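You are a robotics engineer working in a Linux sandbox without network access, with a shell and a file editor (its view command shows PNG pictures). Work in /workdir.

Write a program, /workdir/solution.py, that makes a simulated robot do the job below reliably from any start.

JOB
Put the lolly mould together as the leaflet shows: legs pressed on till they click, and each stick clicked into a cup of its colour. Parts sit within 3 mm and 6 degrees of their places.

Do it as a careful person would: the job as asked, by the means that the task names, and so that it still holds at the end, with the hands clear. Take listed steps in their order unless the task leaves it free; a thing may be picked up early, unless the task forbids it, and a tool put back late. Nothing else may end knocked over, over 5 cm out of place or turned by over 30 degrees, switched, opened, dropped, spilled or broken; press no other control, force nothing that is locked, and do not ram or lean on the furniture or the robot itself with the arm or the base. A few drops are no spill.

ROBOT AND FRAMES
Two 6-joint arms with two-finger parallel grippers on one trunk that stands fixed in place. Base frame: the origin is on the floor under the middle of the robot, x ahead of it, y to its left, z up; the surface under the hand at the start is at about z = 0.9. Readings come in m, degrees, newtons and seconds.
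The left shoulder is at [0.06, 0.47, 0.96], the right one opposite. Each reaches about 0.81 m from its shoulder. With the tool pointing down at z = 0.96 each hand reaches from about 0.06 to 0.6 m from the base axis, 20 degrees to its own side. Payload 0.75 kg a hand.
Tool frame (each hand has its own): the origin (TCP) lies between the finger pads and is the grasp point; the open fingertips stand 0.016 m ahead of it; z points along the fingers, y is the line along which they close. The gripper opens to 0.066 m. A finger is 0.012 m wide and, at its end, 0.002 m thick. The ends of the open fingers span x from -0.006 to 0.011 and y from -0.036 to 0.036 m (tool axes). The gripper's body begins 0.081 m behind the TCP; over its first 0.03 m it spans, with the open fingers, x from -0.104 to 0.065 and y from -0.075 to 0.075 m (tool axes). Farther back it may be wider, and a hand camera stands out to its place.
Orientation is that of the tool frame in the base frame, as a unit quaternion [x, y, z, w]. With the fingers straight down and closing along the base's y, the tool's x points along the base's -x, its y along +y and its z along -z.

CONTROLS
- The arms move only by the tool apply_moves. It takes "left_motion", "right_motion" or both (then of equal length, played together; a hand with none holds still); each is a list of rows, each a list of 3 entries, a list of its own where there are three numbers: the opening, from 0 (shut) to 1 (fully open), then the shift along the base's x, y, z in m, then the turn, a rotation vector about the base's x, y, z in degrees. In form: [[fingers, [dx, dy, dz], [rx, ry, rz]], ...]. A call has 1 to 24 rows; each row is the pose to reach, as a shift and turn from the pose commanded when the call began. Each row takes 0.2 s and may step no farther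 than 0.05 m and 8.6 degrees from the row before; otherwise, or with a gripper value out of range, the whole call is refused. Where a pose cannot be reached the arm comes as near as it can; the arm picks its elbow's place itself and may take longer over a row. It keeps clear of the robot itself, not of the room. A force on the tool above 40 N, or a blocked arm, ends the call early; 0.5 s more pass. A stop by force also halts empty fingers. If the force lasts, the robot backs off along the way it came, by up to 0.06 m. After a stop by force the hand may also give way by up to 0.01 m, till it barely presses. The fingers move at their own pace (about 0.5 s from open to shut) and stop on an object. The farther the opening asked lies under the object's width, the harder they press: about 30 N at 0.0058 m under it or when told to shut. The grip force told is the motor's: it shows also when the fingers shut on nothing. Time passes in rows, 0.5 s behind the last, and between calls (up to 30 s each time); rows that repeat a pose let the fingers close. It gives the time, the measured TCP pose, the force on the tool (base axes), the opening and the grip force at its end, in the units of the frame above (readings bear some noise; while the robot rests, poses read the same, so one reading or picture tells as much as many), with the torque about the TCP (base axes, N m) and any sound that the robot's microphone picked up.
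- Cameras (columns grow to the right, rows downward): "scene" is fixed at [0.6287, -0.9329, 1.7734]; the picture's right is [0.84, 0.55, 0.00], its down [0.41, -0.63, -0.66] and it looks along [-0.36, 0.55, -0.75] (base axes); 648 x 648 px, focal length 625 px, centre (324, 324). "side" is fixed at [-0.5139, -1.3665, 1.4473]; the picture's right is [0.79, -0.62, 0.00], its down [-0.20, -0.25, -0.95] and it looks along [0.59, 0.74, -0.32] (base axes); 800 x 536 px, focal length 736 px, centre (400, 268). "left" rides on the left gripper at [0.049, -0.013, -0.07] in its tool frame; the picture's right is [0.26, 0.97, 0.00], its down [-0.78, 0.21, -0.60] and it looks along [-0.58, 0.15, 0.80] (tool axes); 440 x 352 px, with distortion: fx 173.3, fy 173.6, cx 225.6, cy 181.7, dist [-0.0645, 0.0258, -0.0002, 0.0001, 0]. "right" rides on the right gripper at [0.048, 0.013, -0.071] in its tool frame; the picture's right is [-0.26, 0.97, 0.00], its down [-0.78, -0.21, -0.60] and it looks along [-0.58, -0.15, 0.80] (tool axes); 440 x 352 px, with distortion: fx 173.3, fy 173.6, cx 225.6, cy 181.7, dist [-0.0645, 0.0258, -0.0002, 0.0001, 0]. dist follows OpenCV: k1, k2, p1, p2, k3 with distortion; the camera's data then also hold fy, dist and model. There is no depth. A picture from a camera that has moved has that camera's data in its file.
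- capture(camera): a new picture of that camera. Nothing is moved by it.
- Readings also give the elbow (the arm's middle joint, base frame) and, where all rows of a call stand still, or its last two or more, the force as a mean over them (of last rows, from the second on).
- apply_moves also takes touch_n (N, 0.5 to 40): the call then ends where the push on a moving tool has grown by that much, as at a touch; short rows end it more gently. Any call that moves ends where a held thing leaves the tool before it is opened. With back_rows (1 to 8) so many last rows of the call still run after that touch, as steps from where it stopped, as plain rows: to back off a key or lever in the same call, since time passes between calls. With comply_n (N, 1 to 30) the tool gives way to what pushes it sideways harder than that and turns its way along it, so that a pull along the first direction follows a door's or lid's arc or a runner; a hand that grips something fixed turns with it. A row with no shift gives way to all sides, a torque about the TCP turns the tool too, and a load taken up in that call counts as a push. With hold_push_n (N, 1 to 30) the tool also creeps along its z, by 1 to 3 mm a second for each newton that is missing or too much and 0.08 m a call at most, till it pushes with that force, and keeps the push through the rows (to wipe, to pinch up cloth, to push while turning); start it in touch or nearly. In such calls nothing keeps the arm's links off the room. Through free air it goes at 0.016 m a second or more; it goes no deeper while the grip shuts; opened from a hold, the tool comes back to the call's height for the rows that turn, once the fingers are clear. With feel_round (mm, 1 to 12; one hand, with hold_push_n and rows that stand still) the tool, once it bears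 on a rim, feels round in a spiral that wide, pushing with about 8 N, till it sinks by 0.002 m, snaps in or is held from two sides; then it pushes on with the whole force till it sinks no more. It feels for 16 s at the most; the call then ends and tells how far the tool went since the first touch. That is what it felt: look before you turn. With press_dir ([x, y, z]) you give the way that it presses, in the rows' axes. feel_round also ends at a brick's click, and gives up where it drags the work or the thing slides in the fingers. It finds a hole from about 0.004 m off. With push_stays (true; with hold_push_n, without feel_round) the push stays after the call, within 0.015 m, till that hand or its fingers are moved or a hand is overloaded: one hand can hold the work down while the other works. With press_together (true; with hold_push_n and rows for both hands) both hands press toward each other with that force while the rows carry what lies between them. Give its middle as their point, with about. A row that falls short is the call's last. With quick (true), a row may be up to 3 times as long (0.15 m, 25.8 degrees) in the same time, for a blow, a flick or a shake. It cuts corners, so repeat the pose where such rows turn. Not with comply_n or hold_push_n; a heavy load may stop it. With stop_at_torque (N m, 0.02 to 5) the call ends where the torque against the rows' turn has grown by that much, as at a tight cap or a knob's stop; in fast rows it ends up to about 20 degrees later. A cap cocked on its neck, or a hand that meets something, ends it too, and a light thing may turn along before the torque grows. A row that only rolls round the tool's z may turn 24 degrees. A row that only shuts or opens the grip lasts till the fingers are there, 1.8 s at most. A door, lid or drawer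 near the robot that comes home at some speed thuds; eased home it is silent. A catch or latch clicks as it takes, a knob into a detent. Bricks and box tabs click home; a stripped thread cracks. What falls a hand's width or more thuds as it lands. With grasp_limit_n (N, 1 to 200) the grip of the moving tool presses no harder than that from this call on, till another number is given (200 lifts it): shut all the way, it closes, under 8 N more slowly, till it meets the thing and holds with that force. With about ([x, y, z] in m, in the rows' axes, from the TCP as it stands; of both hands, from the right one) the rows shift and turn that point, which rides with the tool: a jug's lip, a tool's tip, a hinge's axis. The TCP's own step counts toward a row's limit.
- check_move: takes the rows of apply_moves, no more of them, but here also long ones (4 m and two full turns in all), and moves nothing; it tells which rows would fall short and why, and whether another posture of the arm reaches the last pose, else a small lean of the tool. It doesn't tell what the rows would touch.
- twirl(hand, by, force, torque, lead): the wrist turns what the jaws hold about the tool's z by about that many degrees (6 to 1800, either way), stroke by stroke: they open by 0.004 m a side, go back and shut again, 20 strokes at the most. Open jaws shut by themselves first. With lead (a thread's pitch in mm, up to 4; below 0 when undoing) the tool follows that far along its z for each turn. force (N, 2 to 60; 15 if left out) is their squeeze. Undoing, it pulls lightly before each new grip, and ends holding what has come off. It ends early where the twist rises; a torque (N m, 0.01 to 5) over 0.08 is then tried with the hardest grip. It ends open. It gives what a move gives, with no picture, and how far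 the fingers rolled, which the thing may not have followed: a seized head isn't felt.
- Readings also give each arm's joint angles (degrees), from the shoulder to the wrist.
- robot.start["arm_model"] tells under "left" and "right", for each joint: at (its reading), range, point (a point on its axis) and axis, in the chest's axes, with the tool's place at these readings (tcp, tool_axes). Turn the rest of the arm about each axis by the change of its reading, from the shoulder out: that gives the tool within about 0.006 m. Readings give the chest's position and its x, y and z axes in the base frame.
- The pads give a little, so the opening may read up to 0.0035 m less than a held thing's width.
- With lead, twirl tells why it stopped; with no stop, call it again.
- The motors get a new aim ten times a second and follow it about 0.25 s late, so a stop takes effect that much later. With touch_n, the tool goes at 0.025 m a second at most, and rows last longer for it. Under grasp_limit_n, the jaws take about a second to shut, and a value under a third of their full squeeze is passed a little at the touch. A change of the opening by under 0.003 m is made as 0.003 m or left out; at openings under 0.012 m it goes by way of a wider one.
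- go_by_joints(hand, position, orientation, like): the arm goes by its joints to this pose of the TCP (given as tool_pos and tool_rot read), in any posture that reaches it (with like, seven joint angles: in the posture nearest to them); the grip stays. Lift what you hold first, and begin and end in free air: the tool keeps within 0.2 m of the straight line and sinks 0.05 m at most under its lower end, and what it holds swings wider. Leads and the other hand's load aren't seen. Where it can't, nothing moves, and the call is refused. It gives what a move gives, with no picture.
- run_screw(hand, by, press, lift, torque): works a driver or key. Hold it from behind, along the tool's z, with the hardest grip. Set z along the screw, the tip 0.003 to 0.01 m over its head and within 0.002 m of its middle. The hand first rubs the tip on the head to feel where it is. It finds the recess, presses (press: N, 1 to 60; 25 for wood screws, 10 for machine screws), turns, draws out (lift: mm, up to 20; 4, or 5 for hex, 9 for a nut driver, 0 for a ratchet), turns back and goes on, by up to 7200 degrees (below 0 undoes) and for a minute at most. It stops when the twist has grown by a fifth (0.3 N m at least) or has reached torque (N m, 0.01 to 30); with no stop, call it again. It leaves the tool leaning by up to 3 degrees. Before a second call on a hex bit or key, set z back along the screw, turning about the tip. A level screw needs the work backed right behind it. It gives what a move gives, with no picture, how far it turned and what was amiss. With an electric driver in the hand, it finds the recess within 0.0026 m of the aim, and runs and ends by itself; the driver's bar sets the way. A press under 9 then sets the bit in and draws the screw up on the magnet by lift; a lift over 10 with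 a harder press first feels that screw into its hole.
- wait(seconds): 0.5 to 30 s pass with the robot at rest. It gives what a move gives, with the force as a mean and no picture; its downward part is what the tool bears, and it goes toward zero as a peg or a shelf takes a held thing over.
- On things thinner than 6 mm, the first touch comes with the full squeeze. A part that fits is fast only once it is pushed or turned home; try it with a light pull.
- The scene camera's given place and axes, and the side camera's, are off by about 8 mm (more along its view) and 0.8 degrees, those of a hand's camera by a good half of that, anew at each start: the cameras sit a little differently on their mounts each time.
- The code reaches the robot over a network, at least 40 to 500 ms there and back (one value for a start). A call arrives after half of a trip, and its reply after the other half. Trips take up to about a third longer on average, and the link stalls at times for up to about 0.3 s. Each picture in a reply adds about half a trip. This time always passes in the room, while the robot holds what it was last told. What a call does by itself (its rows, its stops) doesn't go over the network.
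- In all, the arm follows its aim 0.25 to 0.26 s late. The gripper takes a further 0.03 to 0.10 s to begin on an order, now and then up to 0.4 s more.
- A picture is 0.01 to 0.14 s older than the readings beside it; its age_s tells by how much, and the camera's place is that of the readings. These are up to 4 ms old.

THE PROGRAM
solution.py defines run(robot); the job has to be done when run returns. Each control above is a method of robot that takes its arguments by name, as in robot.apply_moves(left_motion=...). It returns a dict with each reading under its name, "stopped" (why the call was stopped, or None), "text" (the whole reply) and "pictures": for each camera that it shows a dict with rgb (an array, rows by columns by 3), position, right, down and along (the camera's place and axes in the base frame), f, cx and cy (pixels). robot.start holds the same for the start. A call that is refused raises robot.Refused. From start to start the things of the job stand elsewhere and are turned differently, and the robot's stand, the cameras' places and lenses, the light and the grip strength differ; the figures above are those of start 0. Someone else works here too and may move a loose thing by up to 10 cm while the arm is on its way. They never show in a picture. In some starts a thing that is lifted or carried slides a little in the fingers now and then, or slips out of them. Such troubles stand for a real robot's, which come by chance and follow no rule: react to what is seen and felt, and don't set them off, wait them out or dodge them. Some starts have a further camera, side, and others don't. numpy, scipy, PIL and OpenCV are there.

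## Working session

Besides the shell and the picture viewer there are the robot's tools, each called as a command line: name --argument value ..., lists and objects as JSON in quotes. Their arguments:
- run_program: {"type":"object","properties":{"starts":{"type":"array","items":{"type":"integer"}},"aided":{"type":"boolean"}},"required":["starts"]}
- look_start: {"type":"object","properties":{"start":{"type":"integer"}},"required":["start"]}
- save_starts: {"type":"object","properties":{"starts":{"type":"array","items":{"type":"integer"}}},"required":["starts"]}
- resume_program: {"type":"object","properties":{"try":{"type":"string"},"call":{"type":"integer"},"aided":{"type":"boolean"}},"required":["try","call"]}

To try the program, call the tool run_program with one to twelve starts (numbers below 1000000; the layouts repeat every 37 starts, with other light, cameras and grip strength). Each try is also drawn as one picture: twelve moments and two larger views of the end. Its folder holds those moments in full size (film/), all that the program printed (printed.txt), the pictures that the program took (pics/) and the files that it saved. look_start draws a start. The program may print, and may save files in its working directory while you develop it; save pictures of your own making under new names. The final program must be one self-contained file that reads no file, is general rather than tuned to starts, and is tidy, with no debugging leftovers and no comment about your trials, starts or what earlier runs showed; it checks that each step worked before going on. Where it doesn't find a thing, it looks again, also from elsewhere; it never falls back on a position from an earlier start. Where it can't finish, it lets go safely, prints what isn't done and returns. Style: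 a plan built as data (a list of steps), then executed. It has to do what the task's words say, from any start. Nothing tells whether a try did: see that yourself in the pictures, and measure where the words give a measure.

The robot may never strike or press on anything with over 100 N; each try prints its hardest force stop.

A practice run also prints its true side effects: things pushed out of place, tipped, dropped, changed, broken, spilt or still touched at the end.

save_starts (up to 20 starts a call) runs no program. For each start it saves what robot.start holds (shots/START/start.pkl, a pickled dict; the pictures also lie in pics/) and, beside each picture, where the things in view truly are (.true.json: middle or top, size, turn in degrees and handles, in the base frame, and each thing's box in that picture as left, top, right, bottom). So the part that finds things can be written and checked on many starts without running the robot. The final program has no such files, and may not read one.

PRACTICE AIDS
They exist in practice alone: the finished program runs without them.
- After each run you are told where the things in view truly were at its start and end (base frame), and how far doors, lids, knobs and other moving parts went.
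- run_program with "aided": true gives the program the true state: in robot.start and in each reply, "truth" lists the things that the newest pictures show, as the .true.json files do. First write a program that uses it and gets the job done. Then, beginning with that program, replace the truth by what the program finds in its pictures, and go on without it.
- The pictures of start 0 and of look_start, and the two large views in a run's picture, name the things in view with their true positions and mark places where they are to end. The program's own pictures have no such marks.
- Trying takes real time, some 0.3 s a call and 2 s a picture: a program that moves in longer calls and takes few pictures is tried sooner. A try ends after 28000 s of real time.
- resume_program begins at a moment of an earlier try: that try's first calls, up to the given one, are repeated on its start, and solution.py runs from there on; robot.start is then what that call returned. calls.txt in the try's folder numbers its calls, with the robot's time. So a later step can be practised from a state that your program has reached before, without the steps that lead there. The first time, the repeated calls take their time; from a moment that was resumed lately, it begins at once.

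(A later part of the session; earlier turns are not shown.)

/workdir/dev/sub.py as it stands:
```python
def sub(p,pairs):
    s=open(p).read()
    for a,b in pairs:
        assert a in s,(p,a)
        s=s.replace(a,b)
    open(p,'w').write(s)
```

```bash
cd /workdir/dev/src; cat l_run.py; cd ..; cat hook.py brief.py build.py
```

```text
# ---------------------------------------------------------------- the job

class Seating:
    """How a kind of part is fitted. Lengths are in mm, heights count from the seat."""

    def __init__(self, on, z, halts, end, inside, clicks, vague=None):
        self.on, self.z = on, z     # what bears it, and the seat's height on that
        self.halts = halts          # the heights at which it is lined up, with tolerances
        self.end = end              # how far it is then lowered
        self.inside = inside        # how low it gets only when it is in
        self.clicks = clicks        # whether it has to be pressed till it clicks
        self.vague = vague          # how well the hand's own camera should tell the seat's place


SEATINGS = {
    "leg": Seating("stand", STAND_FLOOR, [(36, 8), (19, 1.1)], end=7, inside=10.5, clicks=True, vague=0.4),
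    "bar": Seating("stand", STAND_FLOOR + SHOULDER, [(36, 8), (21, 1.1)], end=0, inside=5, clicks=False),
    "cup": Seating("bar", BAR_TOP - COLLAR, [(75, 3.5), (25, 2.5)], end=2, inside=9, clicks=False, vague=1.0),
    "stick": Seating("cup", CUP_TOP - DISC, [(64, 6), (13, 1.2)], end=4, inside=12, clicks=True, vague=0.45),
}
PUSHES = (24, 27, 34)       # N
# Where to aim (mm beside the seat, in the part's axes) when a part does not go in.
AIMS = [(0, 0), (0, 0), (-1.8, 0), (1.8, 0), (0, 1.8), (0, -1.8), (-3.5, 0), (3.5, 0)]
ATTEMPTS = 8


class Step:
    """One part to fit: its kind, its place along the stand (mm, toward the robot's right) and its colour."""

    def __init__(self, kind, x=0, colour=None):
        self.kind, self.x, self.colour, self.seating = kind, x, colour, SEATINGS[kind]

    def __str__(self):
        return " ".join(filter(None, [self.colour, self.kind, f"at {self.x} mm"]))


PLAN = ([Step("leg", x) for x in PEGS[::-1]] + [Step("bar")]
        + [Step(kind, x, colour) for kind in ("cup", "stick") for x, colour in zip(CUP_HOLES, COLOURS * 2)])


class Job:
    def __init__(self, robot):
        self.world = World(robot)
        self.hands = Hands(self.world)
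        self.done = {}      # the fitted part for each (kind, x)

    def ready(self, step):
        """Whether what bears the step's part is in place."""
        needs = {"leg": [], "bar": [("leg", x) for x in PEGS], "cup": [("bar", 0)], "stick": [("cup", step.x)]}
        return all(need in self.done for need in needs[step.kind])

    def support(self, step):
        """What bears a step's part, and the seat's pose on it."""
        seating = step.seating
        if seating.on == "cup":
            return self.done["cup", step.x], at(z=seating.z * MM)
        return getattr(self.world, seating.on), at(step.x * MM, 0, seating.z * MM)

    def planner(self, step, part):
        support, local = self.support(step)
        return Planner(self.world, part, support, support.pose @ local, step.seating)

    def holder(self):
        return next((arm for arm in self.world.arms[::-1] if arm.held), None)

    def choose(self, step):
        """A planner and a route for the part that is in a hand, or else for a loose one that suits the step."""
        world, arm = self.world, self.holder()
        loose = [part for part in world.parts if part not in world.seated and (part.kind, part.colour) == (step.kind, step.colour)]
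        if not any(part.known for part in loose):
            world.find(loose[0], world.kit.pose[:3, 3])
        for part in [arm.held] if arm else sorted((part for part in loose if part.known), key=lambda part: part.pose[1, 3]):
            planner = self.planner(step, part)
            route = planner.from_hand(arm) if arm else planner.from_rest()
            if route.cost < np.inf:
                return planner, route
        if not arm:
            world.lost.update({part: part.pose[:3, 3] for part in loose if part.known})
            for part in loose:
                part.known = False
        raise Failed(f"no {step.kind} could be taken")

    def fetch(self, step):
        """Gets a part for the step into the right hand."""
        planner, route = self.choose(step)
        for _ in range(4):
            if not self.holder():
                self.hands.take(route.arm, planner.part, route.grip, route.spin)
            if route.then == "hand over":
                self.hands.hand_over(planner)
            if route.then != "set down":
                return
            self.hands.set_down(route.arm, route.spot)
            planner = self.planner(step, planner.part)
            route = planner.from_rest()
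            if route.cost == np.inf:
                break
        raise Failed(f"the {planner.part} could not be brought to the right hand")

    def observe(self, support):
        """Looks at the held part and at what is to bear it. The bar hides that from its own hand, so the other one looks."""
        world, part = self.world, self.world.right.held
        view = self.hands.check_hold(world.right, support)
        if part is world.bar:
            view = world.look(world.left, *world.seated, part)
        trusted, self.hands.doubted = part is self.hands.doubted, part
        if not trusted and not view.fits[part] and view.fits[part].count > 24:
            raise Failed(f"the {part} is not seen in the fingers")
        fits = [result for body, result in view.fits.items() if body is world.stand or body in world.seated]
        if not any(fits) and sum(result.count for result in fits) > 40:
            world.lose(world.stand)
            raise Failed("the stand is not where it was")

    def push_home(self, step, target):
        """Lowers the lined-up part, and presses it if it has to click. Tells whether it is home."""
        world, arm, seating = self.world, self.world.right, step.seating
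        part, clicks = arm.held, arm.clicks
        with suppress(Failed):
            arm.glide(carrying(arm, target(), seating.end), pace=5 * MM, free=False)
        part.loosen(spread([0.3, 3, 0.3], [1, 0.2, 1]), PINCH)
        if part is world.bar:
            world.stand.loosen(spread([0, 0, 0.3], [1, 1, 0]))
            self.observe(world.stand)
        above = part.off(target())[1]
        inside = above < seating.inside * MM
        if step.kind == "leg" and not inside:       # it stands on top of the peg, which tells its height
            motion = adjoint(inverse(part.pose)) @ (part.jacobian() - world.stand.jacobian())
            world.estimate.measure(motion[5], (PEG_TOP - STAND_FLOOR - 0.5) * MM - above, 0.8 * MM)
        if inside and seating.clicks:
            for newtons in PUSHES:
                if arm.clicks == clicks:
                    with suppress(Failed):
                        arm.press(newtons)
            arm.press(0)
        world.stand.loosen(spread([0, 0, 0.8], [2.5, 2.5, 0]) / (1 if seating.on == "stand" else 2))
        return arm.clicks > clicks if seating.clicks else inside

    def insert(self, step, support, local):
        """Lines the held part up and pushes it home, feeling round its place if it does not go in."""
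        arm = self.world.right
        for number, aim in enumerate(AIMS):
            def target():
                return support.pose @ local @ at(*np.multiply(aim, MM))
            for index, (height, tolerance) in enumerate(step.seating.halts):
                if index:
                    arm.glide(carrying(arm, target(), height), pace=9 * MM)
                if index or not number:
                    self.hands.line_up(arm, target, height, tolerance, lambda: self.observe(support))
            if self.push_home(step, target):
                return
        arm.hold = Grip(step.kind, arm.hold.tool, arm.hold.width, seats=step.kind == "bar")
        raise Failed(f"the {arm.held} does not go in")

    def seat(self, step):
        world, hands, arm = self.world, self.hands, self.world.right
        part, grip = arm.held, arm.hold
        support, local = self.support(step)
        rise, (_, i) = step.seating.halts[0][0], self.planner(step, part).fitting(grip)
        if i is None:
            raise Failed(f"the {part} cannot be fitted with this grip")
        local = local @ grip.spins[i]
        hands.aim = support.pose @ local @ grip.tool
        world.make_way(arm, hands.aim)
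        world.travel(arm, carrying(arm, support.pose @ local, rise + 3))
        if part is world.bar:
            world.face(world.left, carry(world.stand.pose, [-0.09, 0, 0.07]), 0.22, slant=45 * DEG)
        try:
            self.insert(step, support, local)
        except Failed:
            arm.glide(raised(arm.tool.pose, max(0, rise * MM - part.off(support.pose @ local)[1])))
            raise
        part.put(support, local, spread(1.5, 1.5))
        hands.let_go(arm, grip)
        world.make_way(arm, hands.aim)
        if not step.seating.clicks:
            self.verify(part, support, local)
        part.put(support, local, spread(0.1, 0.3) if part is world.bar else spread(0.5, [0.5, 0.5, 0.3]))
        world.seated.add(part)
        self.done[step.kind, step.x] = part

    def verify(self, part, support, local):
        """Sees that a part which does not click has stayed in its place, if need be from farther off too."""
        world, arm = self.world, self.world.right
        for distance in (None, 0.18, 0.26):
            if distance:
                world.inspect(arm, carry(part.pose, part.middle), distance)
            if world.look(arm, part).fits[part]:
                beside, above, tilt = part.off(support.pose @ local)
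                if beside < 4.5 * MM and abs(above) < 3.5 * MM and tilt < 5 * DEG:
                    return
        world.lose(part)
        raise Failed(f"the {part} does not sit in its place")

    def perform(self, step):
        self.world.setbacks = []
        for _ in range(ATTEMPTS):
            try:
                self.world.survey()
                self.fetch(step)
                self.seat(step)
                return
            except Failed as trouble:
                print(f"{step}: {trouble}")
            self.world.setbacks.append(self.hands.aim)
            with suppress(Failed):
                self.hands.sort_out()
        for _ in range(3):
            with suppress(Failed):
                self.put_away(step)

    def put_away(self, step):
        """Sets down what is still in a hand."""
        arm = self.holder()
        if arm:
            planner = self.planner(step, arm.held)
            route = planner.set_down(arm, {arm.hold: 0}, planner.spots(True) + planner.spots(False))
            if route.cost < np.inf:
                return self.hands.set_down(arm, route.spot)
            part = arm.held
            drop = carry(part.pose, part.points)[:, 2].min() - self.world.ground(part.pose[:3, 3])
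            with suppress(Failed):
                arm.glide(self.hands.above_ground(arm, raised(arm.tool.pose, -drop)), pace=5 * MM, free=False)
            self.world.lose(part)
            self.hands.let_go(arm, arm.hold)


def run(robot):
    job = Job(robot)
    for step in PLAN:
        if job.ready(step):
            job.perform(step)
    for arm in job.world.arms:
        with suppress(Failed):
            job.world.park(arm)
    undone = [str(step) for step in PLAN if (step.kind, step.x) not in job.done]
    print("Not done: " + ", ".join(undone) if undone else "The mould is put together.")


# ================================================================ development hook
import pickle as _pk, time as _tm, traceback as _tb, base64 as _b64, zlib as _zl
np.set_printoptions(precision=1, suppress=True, linewidth=200)
_LOG = []; _NOW = [0.0, 0]; _JOB = []; _T0 = _tm.time()
def _say(*a):
    print('%4d %5.0f' % (_NOW[1], _NOW[0]), *a, file=_OUT); _OUT.flush()
class _Spy:
    def __init__(s, robot):
        s.r = robot; s.start = robot.start; s.Refused = robot.Refused
        _LOG.append(dict(kind='start', reply=dict(robot.start)))
    def __getattr__(s, name):
        def call(**kw):
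            t = _tm.time(); rep = getattr(s.r, name)(**kw); _NOW[1] += 1; _NOW[0] = rep.get('time_s', _NOW[0])
            _LOG.append(dict(kind=name, kw=kw, reply=dict(rep), real=_tm.time() - t, n=_NOW[1]))
            extra = [l for l in rep['text'].split('\n') if l and not l.startswith(('time_s', 'left', 'right', 'chest'))]
            if name != 'capture' and (rep['stopped'] or extra): _say('   REPLY', rep['stopped'], extra)
            return rep
        return call
def _bodies(w): return [w.left.tool, w.right.tool, w.left.camera, w.right.camera, w.kit, w.leaflet, w.stand] + w.parts
def _state(job):
    w = job.world; B = _bodies(w); ix = lambda b: None if b is None else B.index(b)
    return dict(mean=w.estimate.mean.copy(), cov=w.estimate.cov.copy(), bodies=[(ix(b.parent), b.anchor.copy(), b.known) for b in B],
                arms=[(None, a.lead.copy(), a.opening, a.backdrop is None, ix(a.held), (a.held.kind, a.hold.tool, a.hold.width, a.hold.seats) if a.held else None, a.gap) for a in w.arms],
                seated=[ix(p) for p in w.seated], steps=[ix(job.done.get((s.kind, s.x))) for s in PLAN], lost={ix(b): p for b, p in w.lost.items()}, n=_NOW[1], t=_NOW[0])
def _restore(job, st):
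    w = job.world; B = _bodies(w); g = lambda i: None if i is None else B[i]
    w.estimate.restore((st['mean'], st['cov']))
    for b, (p, a, k) in zip(B, st['bodies']): b.parent, b.anchor, b.known = g(p), a, k
    for a, (play, lead, opening, looks, held, hold, gap) in zip(w.arms, st['arms']):
        a.lead, a.opening, a.held = lead, opening, g(held); a.backdrop = None
        a.hold = None if not a.held else GRIPS[a.held.kind][hold] if isinstance(hold, int) else Grip(*hold[:3], seats=hold[3])
        a.gap = gap; a.tool.reshape(hand_shapes(gap)); a.tool.gains = a.tool.gains_at(a.tool.anchor); a.angles = a.chain.solve(a.tool.anchor)[0]
    w.seated = {B[i] for i in st['seated']}
    job.done = {(s.kind, s.x): B[i] for s, i in zip(PLAN, st['steps']) if i is not None}; w.lost = {B[i]: p for i, p in st.get('lost', {}).items()}
    _NOW[:] = st['t'], st['n']
def _wrap(cls, name, before=None, after=None):
    f = getattr(cls, name)
    def g(self, *a, **k):
        if before: before(self, *a, **k)
        r = f(self, *a, **k)
        if after: after(r, self, *a, **k)
        return r
    setattr(cls, name, g)
def _mark(tag):
    _LOG.append(dict(kind='state', tag=tag, state=_state(_JOB[0])))
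def _watched(view, self, arm, *parts):
    _mark('watch ' + arm.hand); e = inverse(arm.tool.anchor) @ arm.tool.pose
    held = ''
    if arm.held:
        d = arm.held.local @ arm.hold.tool; held = ' held %s %s' % (rotvec(d) / DEG, (carry(d, PINCH) - PINCH) / MM)
    _say('   watch', arm.hand[0], ' '.join('%s %.2f/%d/%.1f%s' % (b.kind, f.score, f.count, f.surprise, '' if f else '!') for b, f in view.fits.items() if f.count > 5), 'err', rotvec(e) / DEG, e[:3, 3] / MM, held)
def _install():
    _wrap(Job, '__init__', after=lambda r, self, robot: _JOB.append(self))
    _wrap(Job, 'fetch', lambda self, step: (_mark('fetch'), _say('FETCH', step, 'real %.0f' % (_tm.time() - _T0))))
    _wrap(Job, 'seat', lambda self, step: (_mark('seat'), _say('SEAT', step)))
    _wrap(Hands, 'take', lambda self, arm, part, grip, spin: _say(' take', arm.hand, part, 'lean %.0f' % -np.degrees(np.arctan2(grip.tool[2, 0], -grip.tool[2, 2])), 'w %.0f' % (grip.width / MM), part.pose[:3, 3] / MM))
    _wrap(Hands, 'hand_over', lambda self, *a: (_mark('hand over'), _say(' hand over')))
    _wrap(Hands, 'set_down', lambda self, arm, spot: (_mark('set down'), _say(' set down', spot[:3, 3] / MM)))
    _wrap(World, 'look', after=_watched)
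    _wrap(Failed, '__init__', lambda self, why: _say('!! FAILED', why))
    _wrap(Job, 'push_home', after=lambda r, self, step, target: (_mark('pushed'), _say('  PUSHED', step.kind, r)))
    _wrap(Arm, 'grip', after=lambda r, self, o: _say('   grip', self.hand[0], 'gap %.1f' % (self.gap / MM), 'F', self.force))
    _wrap(Arm, 'press', after=lambda r, self, *a, **k: _say('   press', a, 'F', self.force, 'pos', self.tool.anchor[:3, 3] / MM))
    _wrap(Arm, 'glide', after=lambda r, self, *a, **k: _say('   glide', self.hand[0], 'miss', (self.tool.pose[:3, 3] - a[-1][:3, 3]) / MM, rotvec(self.tool.pose @ inverse(a[-1])) / DEG, 'F', self.force))
    _wrap(Body, 'off', after=lambda r, self, place: _say('   off %.1f up %.1f tilt %.1f' % (r[0] / MM, r[1] / MM, r[2] / DEG), (self.pose[:3, 3] - place[:3, 3]) / MM))
    _wrap(World, 'inspect', lambda self, arm, point, *a: _say(' inspect', arm.hand, point / MM))
    _wrap(World, 'scan', after=lambda r, self, *a, **k: (_mark('scan ' + a[1].hand), _say('   missing', [str(p) for p in self.parts if not p.known])))
    _wrap(World, 'search', after=lambda r, self, view, arm, body, *a: _say('   search', body, r, body.pose[:3, 3] / MM if r else ''))
_real_run = run
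def run(robot):
    global _OUT
    _OUT = open('trace.txt', 'w')
    _install()
    try:
        spy = _Spy(robot)
        if _RESUME:
            st, start = _pk.loads(_zl.decompress(_b64.b64decode(_RESUME)))
            spy.start = start; _LOG[0] = dict(kind='start', reply=start, resume=st)
            _wrap(Job, '__init__', after=lambda r, self, robot: _restore(self, st))
            _perform = Job.perform; Job.perform = lambda self, step: (step.kind, step.x) in self.done or _perform(self, step)
        (_EXPERIMENT or _real_run)(spy)
    except BaseException:
        _say(_tb.format_exc()); print(_tb.format_exc()[-600:])
    finally:
        _say('END real %.0f' % (_tm.time() - _T0)); print('calls', _NOW[1], 'robot s', _NOW[0], 'real s %.0f' % (_tm.time() - _T0))
        _pk.dump(_LOG, open('log.pkl', 'wb'))
_EXPERIMENT = None
_RESUME = None
"brief.py RUN...: one line per step"
import sys,glob,re
for run in sys.argv[1:]:
  for f in sorted(glob.glob(f'/workdir/runs/{run}*/trace.txt')):
    print('==',f); line=''
    for l in open(f):
        m=re.match(r'\s*(\d+)\s+(\d+)\s+(.*)',l)
        if not m: print(l.rstrip()); continue
        n,t,x=m.groups(); w=x.split()
        if w[0]=='FETCH': print(line); line=f'{n}/{t}s '+' '.join(w[1:-2]).replace(' mm','')+':'
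        elif w[0]=='take': i=w.index('lean'); line+=f' T{w[1][0]}{w[i+1]}w{w[i+3]}'
        elif x.startswith('hand over'): line+=f' H@{n}'
        elif x.startswith('set down'): line+=f' S@{n}'
        elif w[0]=='SEAT': line+=f' seat@{n}'
        elif w[0]=='press' and w[1]!='(0,)': line+=' p'+w[1].strip('(,)')
        elif w[0]=='PUSHED': line+=' +' if w[2]=='True' else f' -@{n}'
        elif w[0]=='!!': line+=f' [{n}: {x[10:90]}]'
        elif w[0]=='inspect': line+=' i'+w[1][0]
        elif w[0]=='REPLY' and 'snap' not in x: line+=f' <{n} {x[6:70]}>'
        elif w[0]=='END': line+=f' END {n}/{t}s'
    print(line)
"build.py [final] | [exp=FILE] [resume=RUN:CALL]"
import sys,glob,pickle,zlib,base64,os
d=os.path.dirname(os.path.abspath(__file__))
src=''.join(open(f).read() for f in sorted(glob.glob(d+'/src/*.py')))
args=dict((a.split('=')+[''])[:2] for a in sys.argv[1:])
if 'final' not in args:
    src+=open(d+'/hook.py').read()
    if 'exp' in args: src+='\n'+open(args['exp']).read()+'\n_EXPERIMENT = experiment\n'
    if 'resume' in args:
        run,n=args['resume'].split(':'); L=pickle.load(open(glob.glob(f'/workdir/runs/{run}*/log.pkl')[0],'rb'))
        st=[e['state'] for e in L if e['kind']=='state' and e['state']['n']==int(n)][-1]
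        start=dict(L[0]['reply']); start['pictures']={c:{k:v for k,v in p.items() if k!='rgb'} for c,p in start['pictures'].items()}
        src+='\n_RESUME = %r\n'%base64.b64encode(zlib.compress(pickle.dumps((st,start)))).decode()
open('/workdir/solution.py','w').write(src); compile(src,'s','exec'); print(len(src.split('\n')),'lines')
```

```bash
cd /workdir/dev; python3 - <<'E'
from sub import sub
sub('hook.py',[("('time_s', 'left', 'right', 'chest')","('time_s', 'left', 'right', 'chest', 'stops so far')")])
sub('brief.py',[("elif w[0]=='REPLY' and 'snap' not in x:","elif w[0]=='REPLY' and 'snap' not in x and not x.startswith(\"REPLY None ['stops so far\"):")])
E
python3 brief.py 008; grep -v "stops so far" ../runs/008_start5/trace.txt | awk '$1>=52 && $1<=115' | cut -c1-200
```

```text
== /workdir/runs/008_start5/trace.txt
 il ir il
7/26s leg at 146: Tr42w18 seat@13 p24 +
23/64s leg at -146: Tl32w18 S@28 Tr32w18 seat@40 p24 +
50/126s bar at 0: Tl-0w14 H@55 seat@65 -@76 -@86 -@96 -@102 -@110 +
122/241s pink cup at -110: Tl22w36 S@127 Tr42w36 seat@139 +
147/304s yellow cup at -66: Tl32w36 S@152 Tr42w36 seat@165 +
174/362s teal cup at -22: Tr32w36 seat@181 +
189/396s pink cup at 22: Tl32w36 S@194 Tr42w36 seat@205 +
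213/453s yellow cup at 66: Tl32w36 S@220 Tr42w36 seat@233 + ir
244/519s teal cup at 110: Tl32w36 S@249 Tr42w36 seat@261 +
269/577s pink stick at -110: Tr66w15 seat@276 p24 p27 <285 stopped in row 7 (right hand): the force on the tool passed its > [285: the right arm stopped: stopped in row 7 (right hand): the force on the tool pass] -@286 [292: the pink stick has slid in the fingers]
294/633s pink stick at -110: seat@294 p24 p27 +
305/653s yellow stick at -66: Tl70w39 H@311 seat@321 p24 +
331/723s teal stick at -22: Tl70w39 H@336 seat@347 p24 +
357/792s pink stick at 22: Tl70w39 H@363 seat@374 p24 +
387/866s yellow stick at 66: Tl60w39 H@393 seat@403 p24 +
414/933s teal stick at 110: Tl70w39 H@419 seat@430 p24 + END 440/997s
== /workdir/runs/008_start62/trace.txt
 il ir il
6/23s leg at 146: Tr32w18 seat@13 p24 +
25/65s leg at -146: Tl42w18 S@30 Tr32w18 seat@42 p24 +
51/128s bar at 0: Tl-0w14 H@57 seat@66 +
81/192s pink cup at -110: Tr50w36 seat@87 +
97/230s yellow cup at -66: Tr10w36 seat@103 +
112/262s teal cup at -22: Tr22w36 seat@119 +
127/297s pink cup at 22: Tr32w36 seat@134 +
143/331s yellow cup at 66: Tl32w36 S@151 Tr22w36 seat@162 +
170/392s teal cup at 110: Tl32w36 S@177 Tr22w36 seat@191 +
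200/459s pink stick at -110: Tr32w15 seat@206 p24 +
216/494s yellow stick at -66: Tr107w6 S@221 Tr66w15 seat@234 p24 +
245/591s teal stick at -22: Tr32w15 seat@250 p24 p27 p34 -@259 [261: the teal stick has slid in the fingers]
263/633s teal stick at -22: seat@263 p24 +
273/651s pink stick at 22: Tl70w39 H@280 [284: the pink stick has slid in the fingers]
285/689s pink stick at 22: H@285 seat@296 p24 +
306/733s yellow stick at 66: Tr57w15 seat@313 p24 +
325/779s teal stick at 110: Tr42w15 seat@332 p24 + END 343/820s
  52   130    watch l bar 0.94/282/0.7 kit 0.85/100/1.5 err [-1.2 -0.9  1.8] [-1.2  0.4  0.3] 
  53   134    glide l miss [ 0.5  1.3 -1.3] [0.2 0.3 0.5] F [ 0.3 -0.5  2.5]
  54   135    grip l gap 10.1 F [-0.2 -0.3  4.3]
  55   137    glide l miss [-1.3  0.2 -0.4] [0.1 0.1 0.1] F [ 0.4  0.8 -4.5]
  55   137  hand over
  58   145    watch l kit 1.00/205/0.6 stand 0.00/11/0.0! bar 0.90/206/0.5 err [-0.7 -1.2  1.1] [ 0.6 -1.2 -0.1]  held [-0.2 -0.6  0.1] [-1.   0.1 -1.3]
  60   150    watch r kit 1.00/59/0.6 bar 0.96/384/1.2 err [-1.3 -0.4 -0.4] [ 1.1 -0.3 -2.8] 
  61   153    glide r miss [ 0.1  0.  -0.4] [0.1 0.1 0.4] F [ -7.4 -10.7  -4. ]
  62   155    grip r gap 47.5 F [-5.9 -9.1 -0.3]
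  63   157    grip l gap 28.2 F [-2.7  2.4 -2.3]
  64   158    glide l miss [-1.   0.   0.6] [-0.   0.2 -0.1] F [-8.4  6.5 -5.4]
  65   162 SEAT bar at 0 mm
  68   169    watch r kit 1.00/13/0.3 bar 0.88/593/0.1 err [-1.1 -1.2 -0.4] [-1.1  0.5 -2.4]  held [-0.1  0.1  0. ] [ 0.2 -0.1 -0.4]
  69   169    watch l stand 0.94/119/1.3 leg 0.58/57/1.0 leg 0.86/14/0.2 bar 0.99/204/1.2 err [-0.7  0.1  2.2] [-2.3 -4.6 -0.3] 
  69   169    off 2.7 up 40.1 tilt 0.6 [ 1.7 -0.4 38.6]
  70   172    glide r miss [ 0.2  1.  -0.7] [ 0.5 -0.  -0.1] F [0.2 0.6 2.2]
  71   172    watch r kit 0.00/10/0.0! bar 0.88/592/0.5 err [-0.9 -1.9 -0.2] [-1.6 -0.4 -2.5]  held [-0.1  0.1  0. ] [ 0.2 -0.  -0.4]
  72   172    watch l stand 0.81/118/1.0 leg 0.64/44/1.1 leg 1.00/14/0.4 bar 1.00/200/0.8 err [-0.7  0.1  2.2] [-2.6 -4.3 -0.3] 
  72   172    off 1.6 up 20.9 tilt 0.4 [ 0.4  1.6 19.8]
  73   176    glide r miss [-0.6 -0.3 -0.8] [-0.1 -0.1 -0. ] F [ 2.1  1.2 -0.3]
  73   176    off 0.7 up 20.6 tilt 0.2 [-0.5 -0.4 20.2]
  74   178    glide r miss [ 1.7  1.9 15.4] [ 1.7 -1.  -0.1] F [-0.1 -1.2 14.8]
  75   178    watch r kit 0.00/10/0.0! bar 0.88/597/0.6 err [-0.8 -1.9 -0.2] [-1.6 -0.6 -2.1]  held [-0.1  1.5  0.1] [ 0.1 -0.1 -0.5]
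  76   178    watch l stand 0.73/117/1.0 leg 0.57/42/3.3 leg 0.93/14/0.8 bar 0.99/202/0.6 err [-0.7  0.1  2.2] [-2.6 -4.3 -0.2] 
  76   178    off 3.3 up 17.0 tilt 1.0 [ 1.8  2.2 16. ]
  76   178   PUSHED bar False
  77   181    glide r miss [-1.  -1.7 -6.1] [-1.   0.2 -0.1] F [-2.5 -0.9  1.1]
  78   181    watch r kit 0.00/8/0.0! bar 0.86/594/2.1 err [-0.9 -1.7 -0.2] [-1.9 -0.4 -2.2]  held [-0.1  0.7  0.1] [ 0.1 -0.1 -0.5]
  79   181    watch l stand 0.92/71/0.8 leg 0.55/40/0.3! leg 0.86/14/0.7 bar 1.00/198/0.9 err [-0.7  0.2  2.2] [-2.6 -4.3 -0.2] 
  79   181    off 3.2 up 15.1 tilt 0.3 [-0.8 -2.9 14.8]
  80   184    glide r miss [0.7 0.2 3.1] [ 0.2 -0.   0.3] F [-0.1 -0.6 -0.1]
  80   184    off 1.5 up 24.5 tilt 0.2 [ 0.7  0.3 24.1]
  81   186    glide r miss [1.2 0.  2.3] [ 0.3 -0.5  0.1] F [8.6 3.3 0.2]
  81   186    off 1.5 up 24.2 tilt 0.6 [ 1.3  0.1 23.3]
  82   187    glide r miss [-1.7 -0.  -0.9] [0.1 0.1 0. ] F [2.1 1.  1.6]
  82   187    off 1.7 up 20.5 tilt 0.2 [-1.7 -0.  20.1]
  83   188    glide r miss [-0.8 -0.5 -0.1] [-0.3  0.3  0.1] F [-7.8 -4.2 -0.3]
  83   188    off 1.3 up 21.7 tilt 0.5 [-0.9 -0.5 20.9]
  84   190    glide r miss [ 2.6  2.  15.5] [ 1.4 -0.9 -0.4] F [-0.7 -2.1 13.6]
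  85   190    watch r kit 0.00/11/0.0! bar 0.86/597/0.5 err [-0.9 -1.8 -0.1] [-1.8 -0.7 -2.3]  held [-0.1  1.8  0.1] [ 0.  -0.1 -0.6]
  86   190    watch l stand 0.78/115/1.5 leg 0.66/41/1.2 leg 0.79/14/1.4! bar 1.00/203/0.7 err [-0.6  0.2  2.1] [-2.6 -4.2 -0.2] 
  86   190    off 3.6 up 17.1 tilt 1.0 [ 1.6  2.8 16. ]
  86   190   PUSHED bar False
  87   194    glide r miss [-1.3 -1.2 -7. ] [-0.7  0.5  0.1] F [ 1.2  0.6 -0.9]
  88   194    watch r kit 0.00/9/0.0! bar 0.86/595/0.1 err [-0.9 -1.9 -0.1] [-2.2 -0.5 -2.3]  held [-0.1  1.7  0.1] [-0.  -0.1 -0.6]
  89   194    watch l stand 0.89/71/0.5 leg 0.71/41/2.4 leg 0.69/13/0.7! bar 1.00/196/0.7 err [-0.6  0.3  2.1] [-2.7 -4.1 -0.3] 
  89   194    off 1.9 up 15.4 tilt 0.8 [-1.1 -1.3 13.8]
  90   197    glide r miss [-1.5 -1.   4.6] [ 0.1 -0.2  0.1] F [-1.   0.2  0.8]
  90   197    off 1.9 up 25.9 tilt 0.2 [-1.4 -0.9 25.6]
  91   198    glide r miss [0.9 0.6 1.7] [ 0.4 -0.2 -0.3] F [ 1.5 -1.4  2.9]
  91   198    off 1.7 up 23.7 tilt 0.4 [ 1.   0.7 22.8]
  92   199    glide r miss [-1.3 -0.3 -1.2] [-0.2  0.2  0.2] F [-1.5 -0.3  0.1]
  92   199    off 1.8 up 20.3 tilt 0.3 [-1.4 -0.4 19.8]
  93   201    glide r miss [1.1 0.3 0.6] [ 0.2  0.1 -0. ] F [-6.4 -3.   1.1]
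  93   201    off 1.3 up 22.0 tilt 0.2 [ 1.1  0.4 21.6]
  94   203    glide r miss [2.7 2.4 8.1] [ 1.  -0.9 -0.4] F [ 2.  -1.9 10. ]
  95   203    watch r kit 0.00/10/0.0! bar 0.89/592/0.8 err [-0.8 -1.9 -0.1] [-2.2 -0.7 -2.3]  held [-0.  -0.7  0.1] [ 0.  -0.1 -0.6]
  96   203    watch l stand 0.90/94/0.8 leg 0.70/43/1.5 leg 0.85/13/1.2! bar 1.00/200/0.7 err [-0.6  0.3  2.1] [-2.6 -4.2 -0.2] 
  96   203    off 3.6 up 17.5 tilt 3.6 [2.5 1.7 8.6]
  96   203   PUSHED bar False
  97   206    glide r miss [-0.7  2.2  0. ] [0.1 0.  0.2] F [ 0.4 -0.3 -0.5]
  98   206    watch r kit 0.00/8/0.0! bar 0.88/588/2.2 err [-1.1 -1.5 -0. ] [-1.8 -0.1 -2.5]  held [-0.1 -1.5  0.1] [ 0.1 -0.1 -0.7]
  99   206    watch l stand 0.92/118/0.7 leg 0.69/42/2.1 leg 0.93/14/0.7 bar 1.00/205/1.0 err [-0.6  0.3  2.1] [-2.8 -4.1 -0.5] 
  99   206    off 0.9 up 24.4 tilt 1.1 [-0.2  0.2 21.6]
 100   210    glide r miss [ 2.9  3.1 16.7] [ 1.9 -1.4 -0.4] F [-0.1 -2.9 15.6]
 101   210    watch r stand 0.18/34/1.0! kit 0.00/9/0.0! bar 0.88/594/0.7 err [-1.  -1.7  0.1] [-2.1 -0.4 -2.8]  held [-0.2 -0.   0.1] [-0.1 -0.1 -0.7]
 102   210    watch l stand 0.90/116/1.6 leg 0.65/40/1.4 leg 0.86/14/0.8 bar 1.00/206/1.0 err [-0.5  0.3  2. ] [-3.  -4.2 -0.6] 
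 102   210    off 3.1 up 17.9 tilt 1.3 [ 2.   2.2 16.6]
 102   210   PUSHED bar False
 103   214    glide r miss [ 0.2  1.8 -4.2] [-0.1 -0.  -0.2] F [-0.8  1.5 -0.1]
 104   214    watch r kit 0.00/8/0.0! bar 0.87/592/1.7 err [-1.1 -1.7  0.1] [-2.1 -0.  -2.5]  held [-0.1 -0.8  0.2] [-0.1 -0.1 -0.7]
 105   214    watch l stand 0.60/117/0.4! leg 0.70/40/0.2 leg 0.79/14/0.3! bar 1.00/205/3.3 err [-0.5  0.3  2.1] [-2.8 -4.  -0.8] 
 105   214    off 0.5 up 15.9 tilt 0.1 [-0.1  0.5 15.7]
 106   217    glide r miss [-1.  -2.5  1.1] [-0.5 -0.2  0.5] F [-0.7  1.  -0.1]
 106   217    off 3.4 up 23.2 tilt 0.5 [-1.  -2.6 22.1]
 107   218    glide r miss [-0.2 -0.5 -0.2] [-0.1 -0.  -0.2] F [-0.4 -0.8  1.4]
 107   218    off 0.9 up 21.0 tilt 0.1 [-0.1 -0.5 20.8]
 108   220    glide r miss [ 1.8  2.2 13.8] [ 1.2 -0.9 -0.3] F [-0.2 -1.9 13.5]
 109   220    watch r kit 0.00/9/0.0! bar 0.88/596/0.7 err [-1.2 -1.6 -0.1] [-1.1  0.4 -2.3]  held [-0.2  1.   0.1] [-0.2 -0.1 -0.8]
 110   220    watch l stand 0.91/70/2.7 leg 0.71/38/1.4 leg 0.71/14/0.9! bar 1.00/205/1.5 err [-0.5  0.3  2. ] [-2.8 -4.3 -0.6] 
 110   220    off 2.7 up 14.7 tilt 0.9 [ 1.6  0.2 14.6]
 110   220   PUSHED bar False
 111   224    glide r miss [-1.5 -0.6 -6.8] [-0.7  0.4  0.2] F [-7.4 -2.3  0.1]
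 112   224    watch r kit 0.00/9/0.0! bar 0.88/597/5.3 err [-1.  -2.3  0. ] [-1.5 -0.  -2.4]  held [-0.2  2.8  0.1] [-0.3 -0.1 -0.8]
 113   224    watch l stand 0.94/71/0.5 leg 0.72/36/1.0 leg 0.79/14/0.8! bar 1.00/205/1.5 err [-0.5  0.3  2. ] [-2.6 -4.4 -0.5] 
 113   224    off 1.7 up 21.1 tilt 2.6 [-0.9 -0.6 14.5]
 114   228    glide r miss [ 2.4 -0.1  3. ] [ 0.  -0.2 -0.1] F [ 7.3  4.7 -0.2]
 114   228    off 2.7 up 24.1 tilt 0.2 [ 2.4 -0.1 24. ]
 115   229    glide r miss [0.3 0.6 1. ] [-0.2 -0.2 -0. ] F [7.6 2.7 0.2]
 115   229    off 0.7 up 22.4 tilt 0.3 [ 0.4  0.5 22. ]
```

```bash
cd /workdir/dev; cat show.py | head -50; grep -v "stops so far" ../runs/008_start5/trace.txt | awk '$1>=115 && $1<=122' | cut -c1-200; python3 show.py 008_start5 72 76 96 110 s=2
```

```text
"show.py RUN n1 n2 ... : overlays of the estimate after these capture calls"
from lib import *
import sys
_here=os.path.dirname(os.path.abspath(__file__))
def load(run): return pickle.load(open(glob.glob(f'/workdir/runs/{run}*/log.pkl')[0],'rb'))
_h=open(_here+'/hook.py').read(); _NOW=[0,0]
exec(_h[_h.index('def _bodies'):_h.index('def _wrap')])
class Fake:
    class Refused(Exception): pass
    def __init__(s,d): s.start=d
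def job_at(L,n,first=False):
    sts=[e['state'] for e in L if e['kind']=='state' and e['state']['n']>=n]; sts=[s for s in sts if s['n']==sts[0]['n']]
    job=Job(Fake(L[0]['reply'])); _restore(job,sts[0 if first else -1]); return job
def call(L,n): return next(e for e in L if e.get('n')==n)
def overlay(L,n,s=2,crop=None,bare=False):
    e=call(L,n); h=e['kw']['camera']; p=e['reply']['pictures'][h]; W=job_at(L,n,True).world; arm=W.arms[HANDS.index(h)]
    B=[] if bare else [b for b in W.bodies() if b.drawn and b.kind!='tool']
    im=draw(View(p),arm.camera,B,W.bodies(),s=s,rgb=p['rgb'])
    if crop: im=im[int(crop[1]*s):int(crop[3]*s),int(crop[0]*s):int(crop[2]*s)].copy()
    cv2.putText(im,str(n),(4,16),0,.55,(255,255,255),2); return im
if __name__=='__main__':
    kw=dict(a.split('=') for a in sys.argv[2:] if '=' in a); L=load(sys.argv[1])
    ims=[overlay(L,int(n),float(kw.get('s',1.6)),eval(kw.get('crop','None')),'bare' in kw) for n in sys.argv[2:] if '=' not in n]
    cv2.imwrite('/workdir/v/a.png',tile(ims,int(kw.get('c',2))))
 115   229    glide r miss [0.3 0.6 1. ] [-0.2 -0.2 -0. ] F [7.6 2.7 0.2]
 115   229    off 0.7 up 22.4 tilt 0.3 [ 0.4  0.5 22. ]
 116   231    glide r miss [-0.9  0.1  0.8] [ 0.3 -0.2 -0.2] F [1.1 0.3 3.8]
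 117   231    watch r kit 0.00/10/0.0! bar 0.89/576/0.2 err [-0.9 -2.2  0.1] [-2.4 -0.5 -2.4]  held [-0.2  2.8  0.1] [-0.3 -0.1 -0.8]
 118   231    watch l stand 0.94/68/1.2 leg 0.56/39/1.3 leg 0.83/12/1.0! bar 0.98/200/0.7 err [-0.5  0.3  2.1] [-2.5 -4.5 -0.4] 
 118   231    off 1.7 up 1.1 tilt 0.4 [-0.9 -0.4  0.1]
 118   231   PUSHED bar True
 119   236    grip r gap 61.6 F [1.1 1.1 0.9]
 120   237    glide r miss [-0.1 -0.7  1.9] [ 0.2 -0.2  0. ] F [ 1.4  1.6 -2.5]
 122   241    watch r bar 0.98/449/0.5 stand 1.00/57/1.2 kit 0.93/14/0.3 err [-0.8 -1.9 -0. ] [-1.9  0.4 -2. ] 
 122   241    off 1.4 up -0.5 tilt 0.3 [ 0.3 -0.5 -0.7]
 122   241 FETCH pink cup at -110 mm real 637
 122   241  take left pink cup lean 22 w 36 [476.7 239.5 904. ]
```

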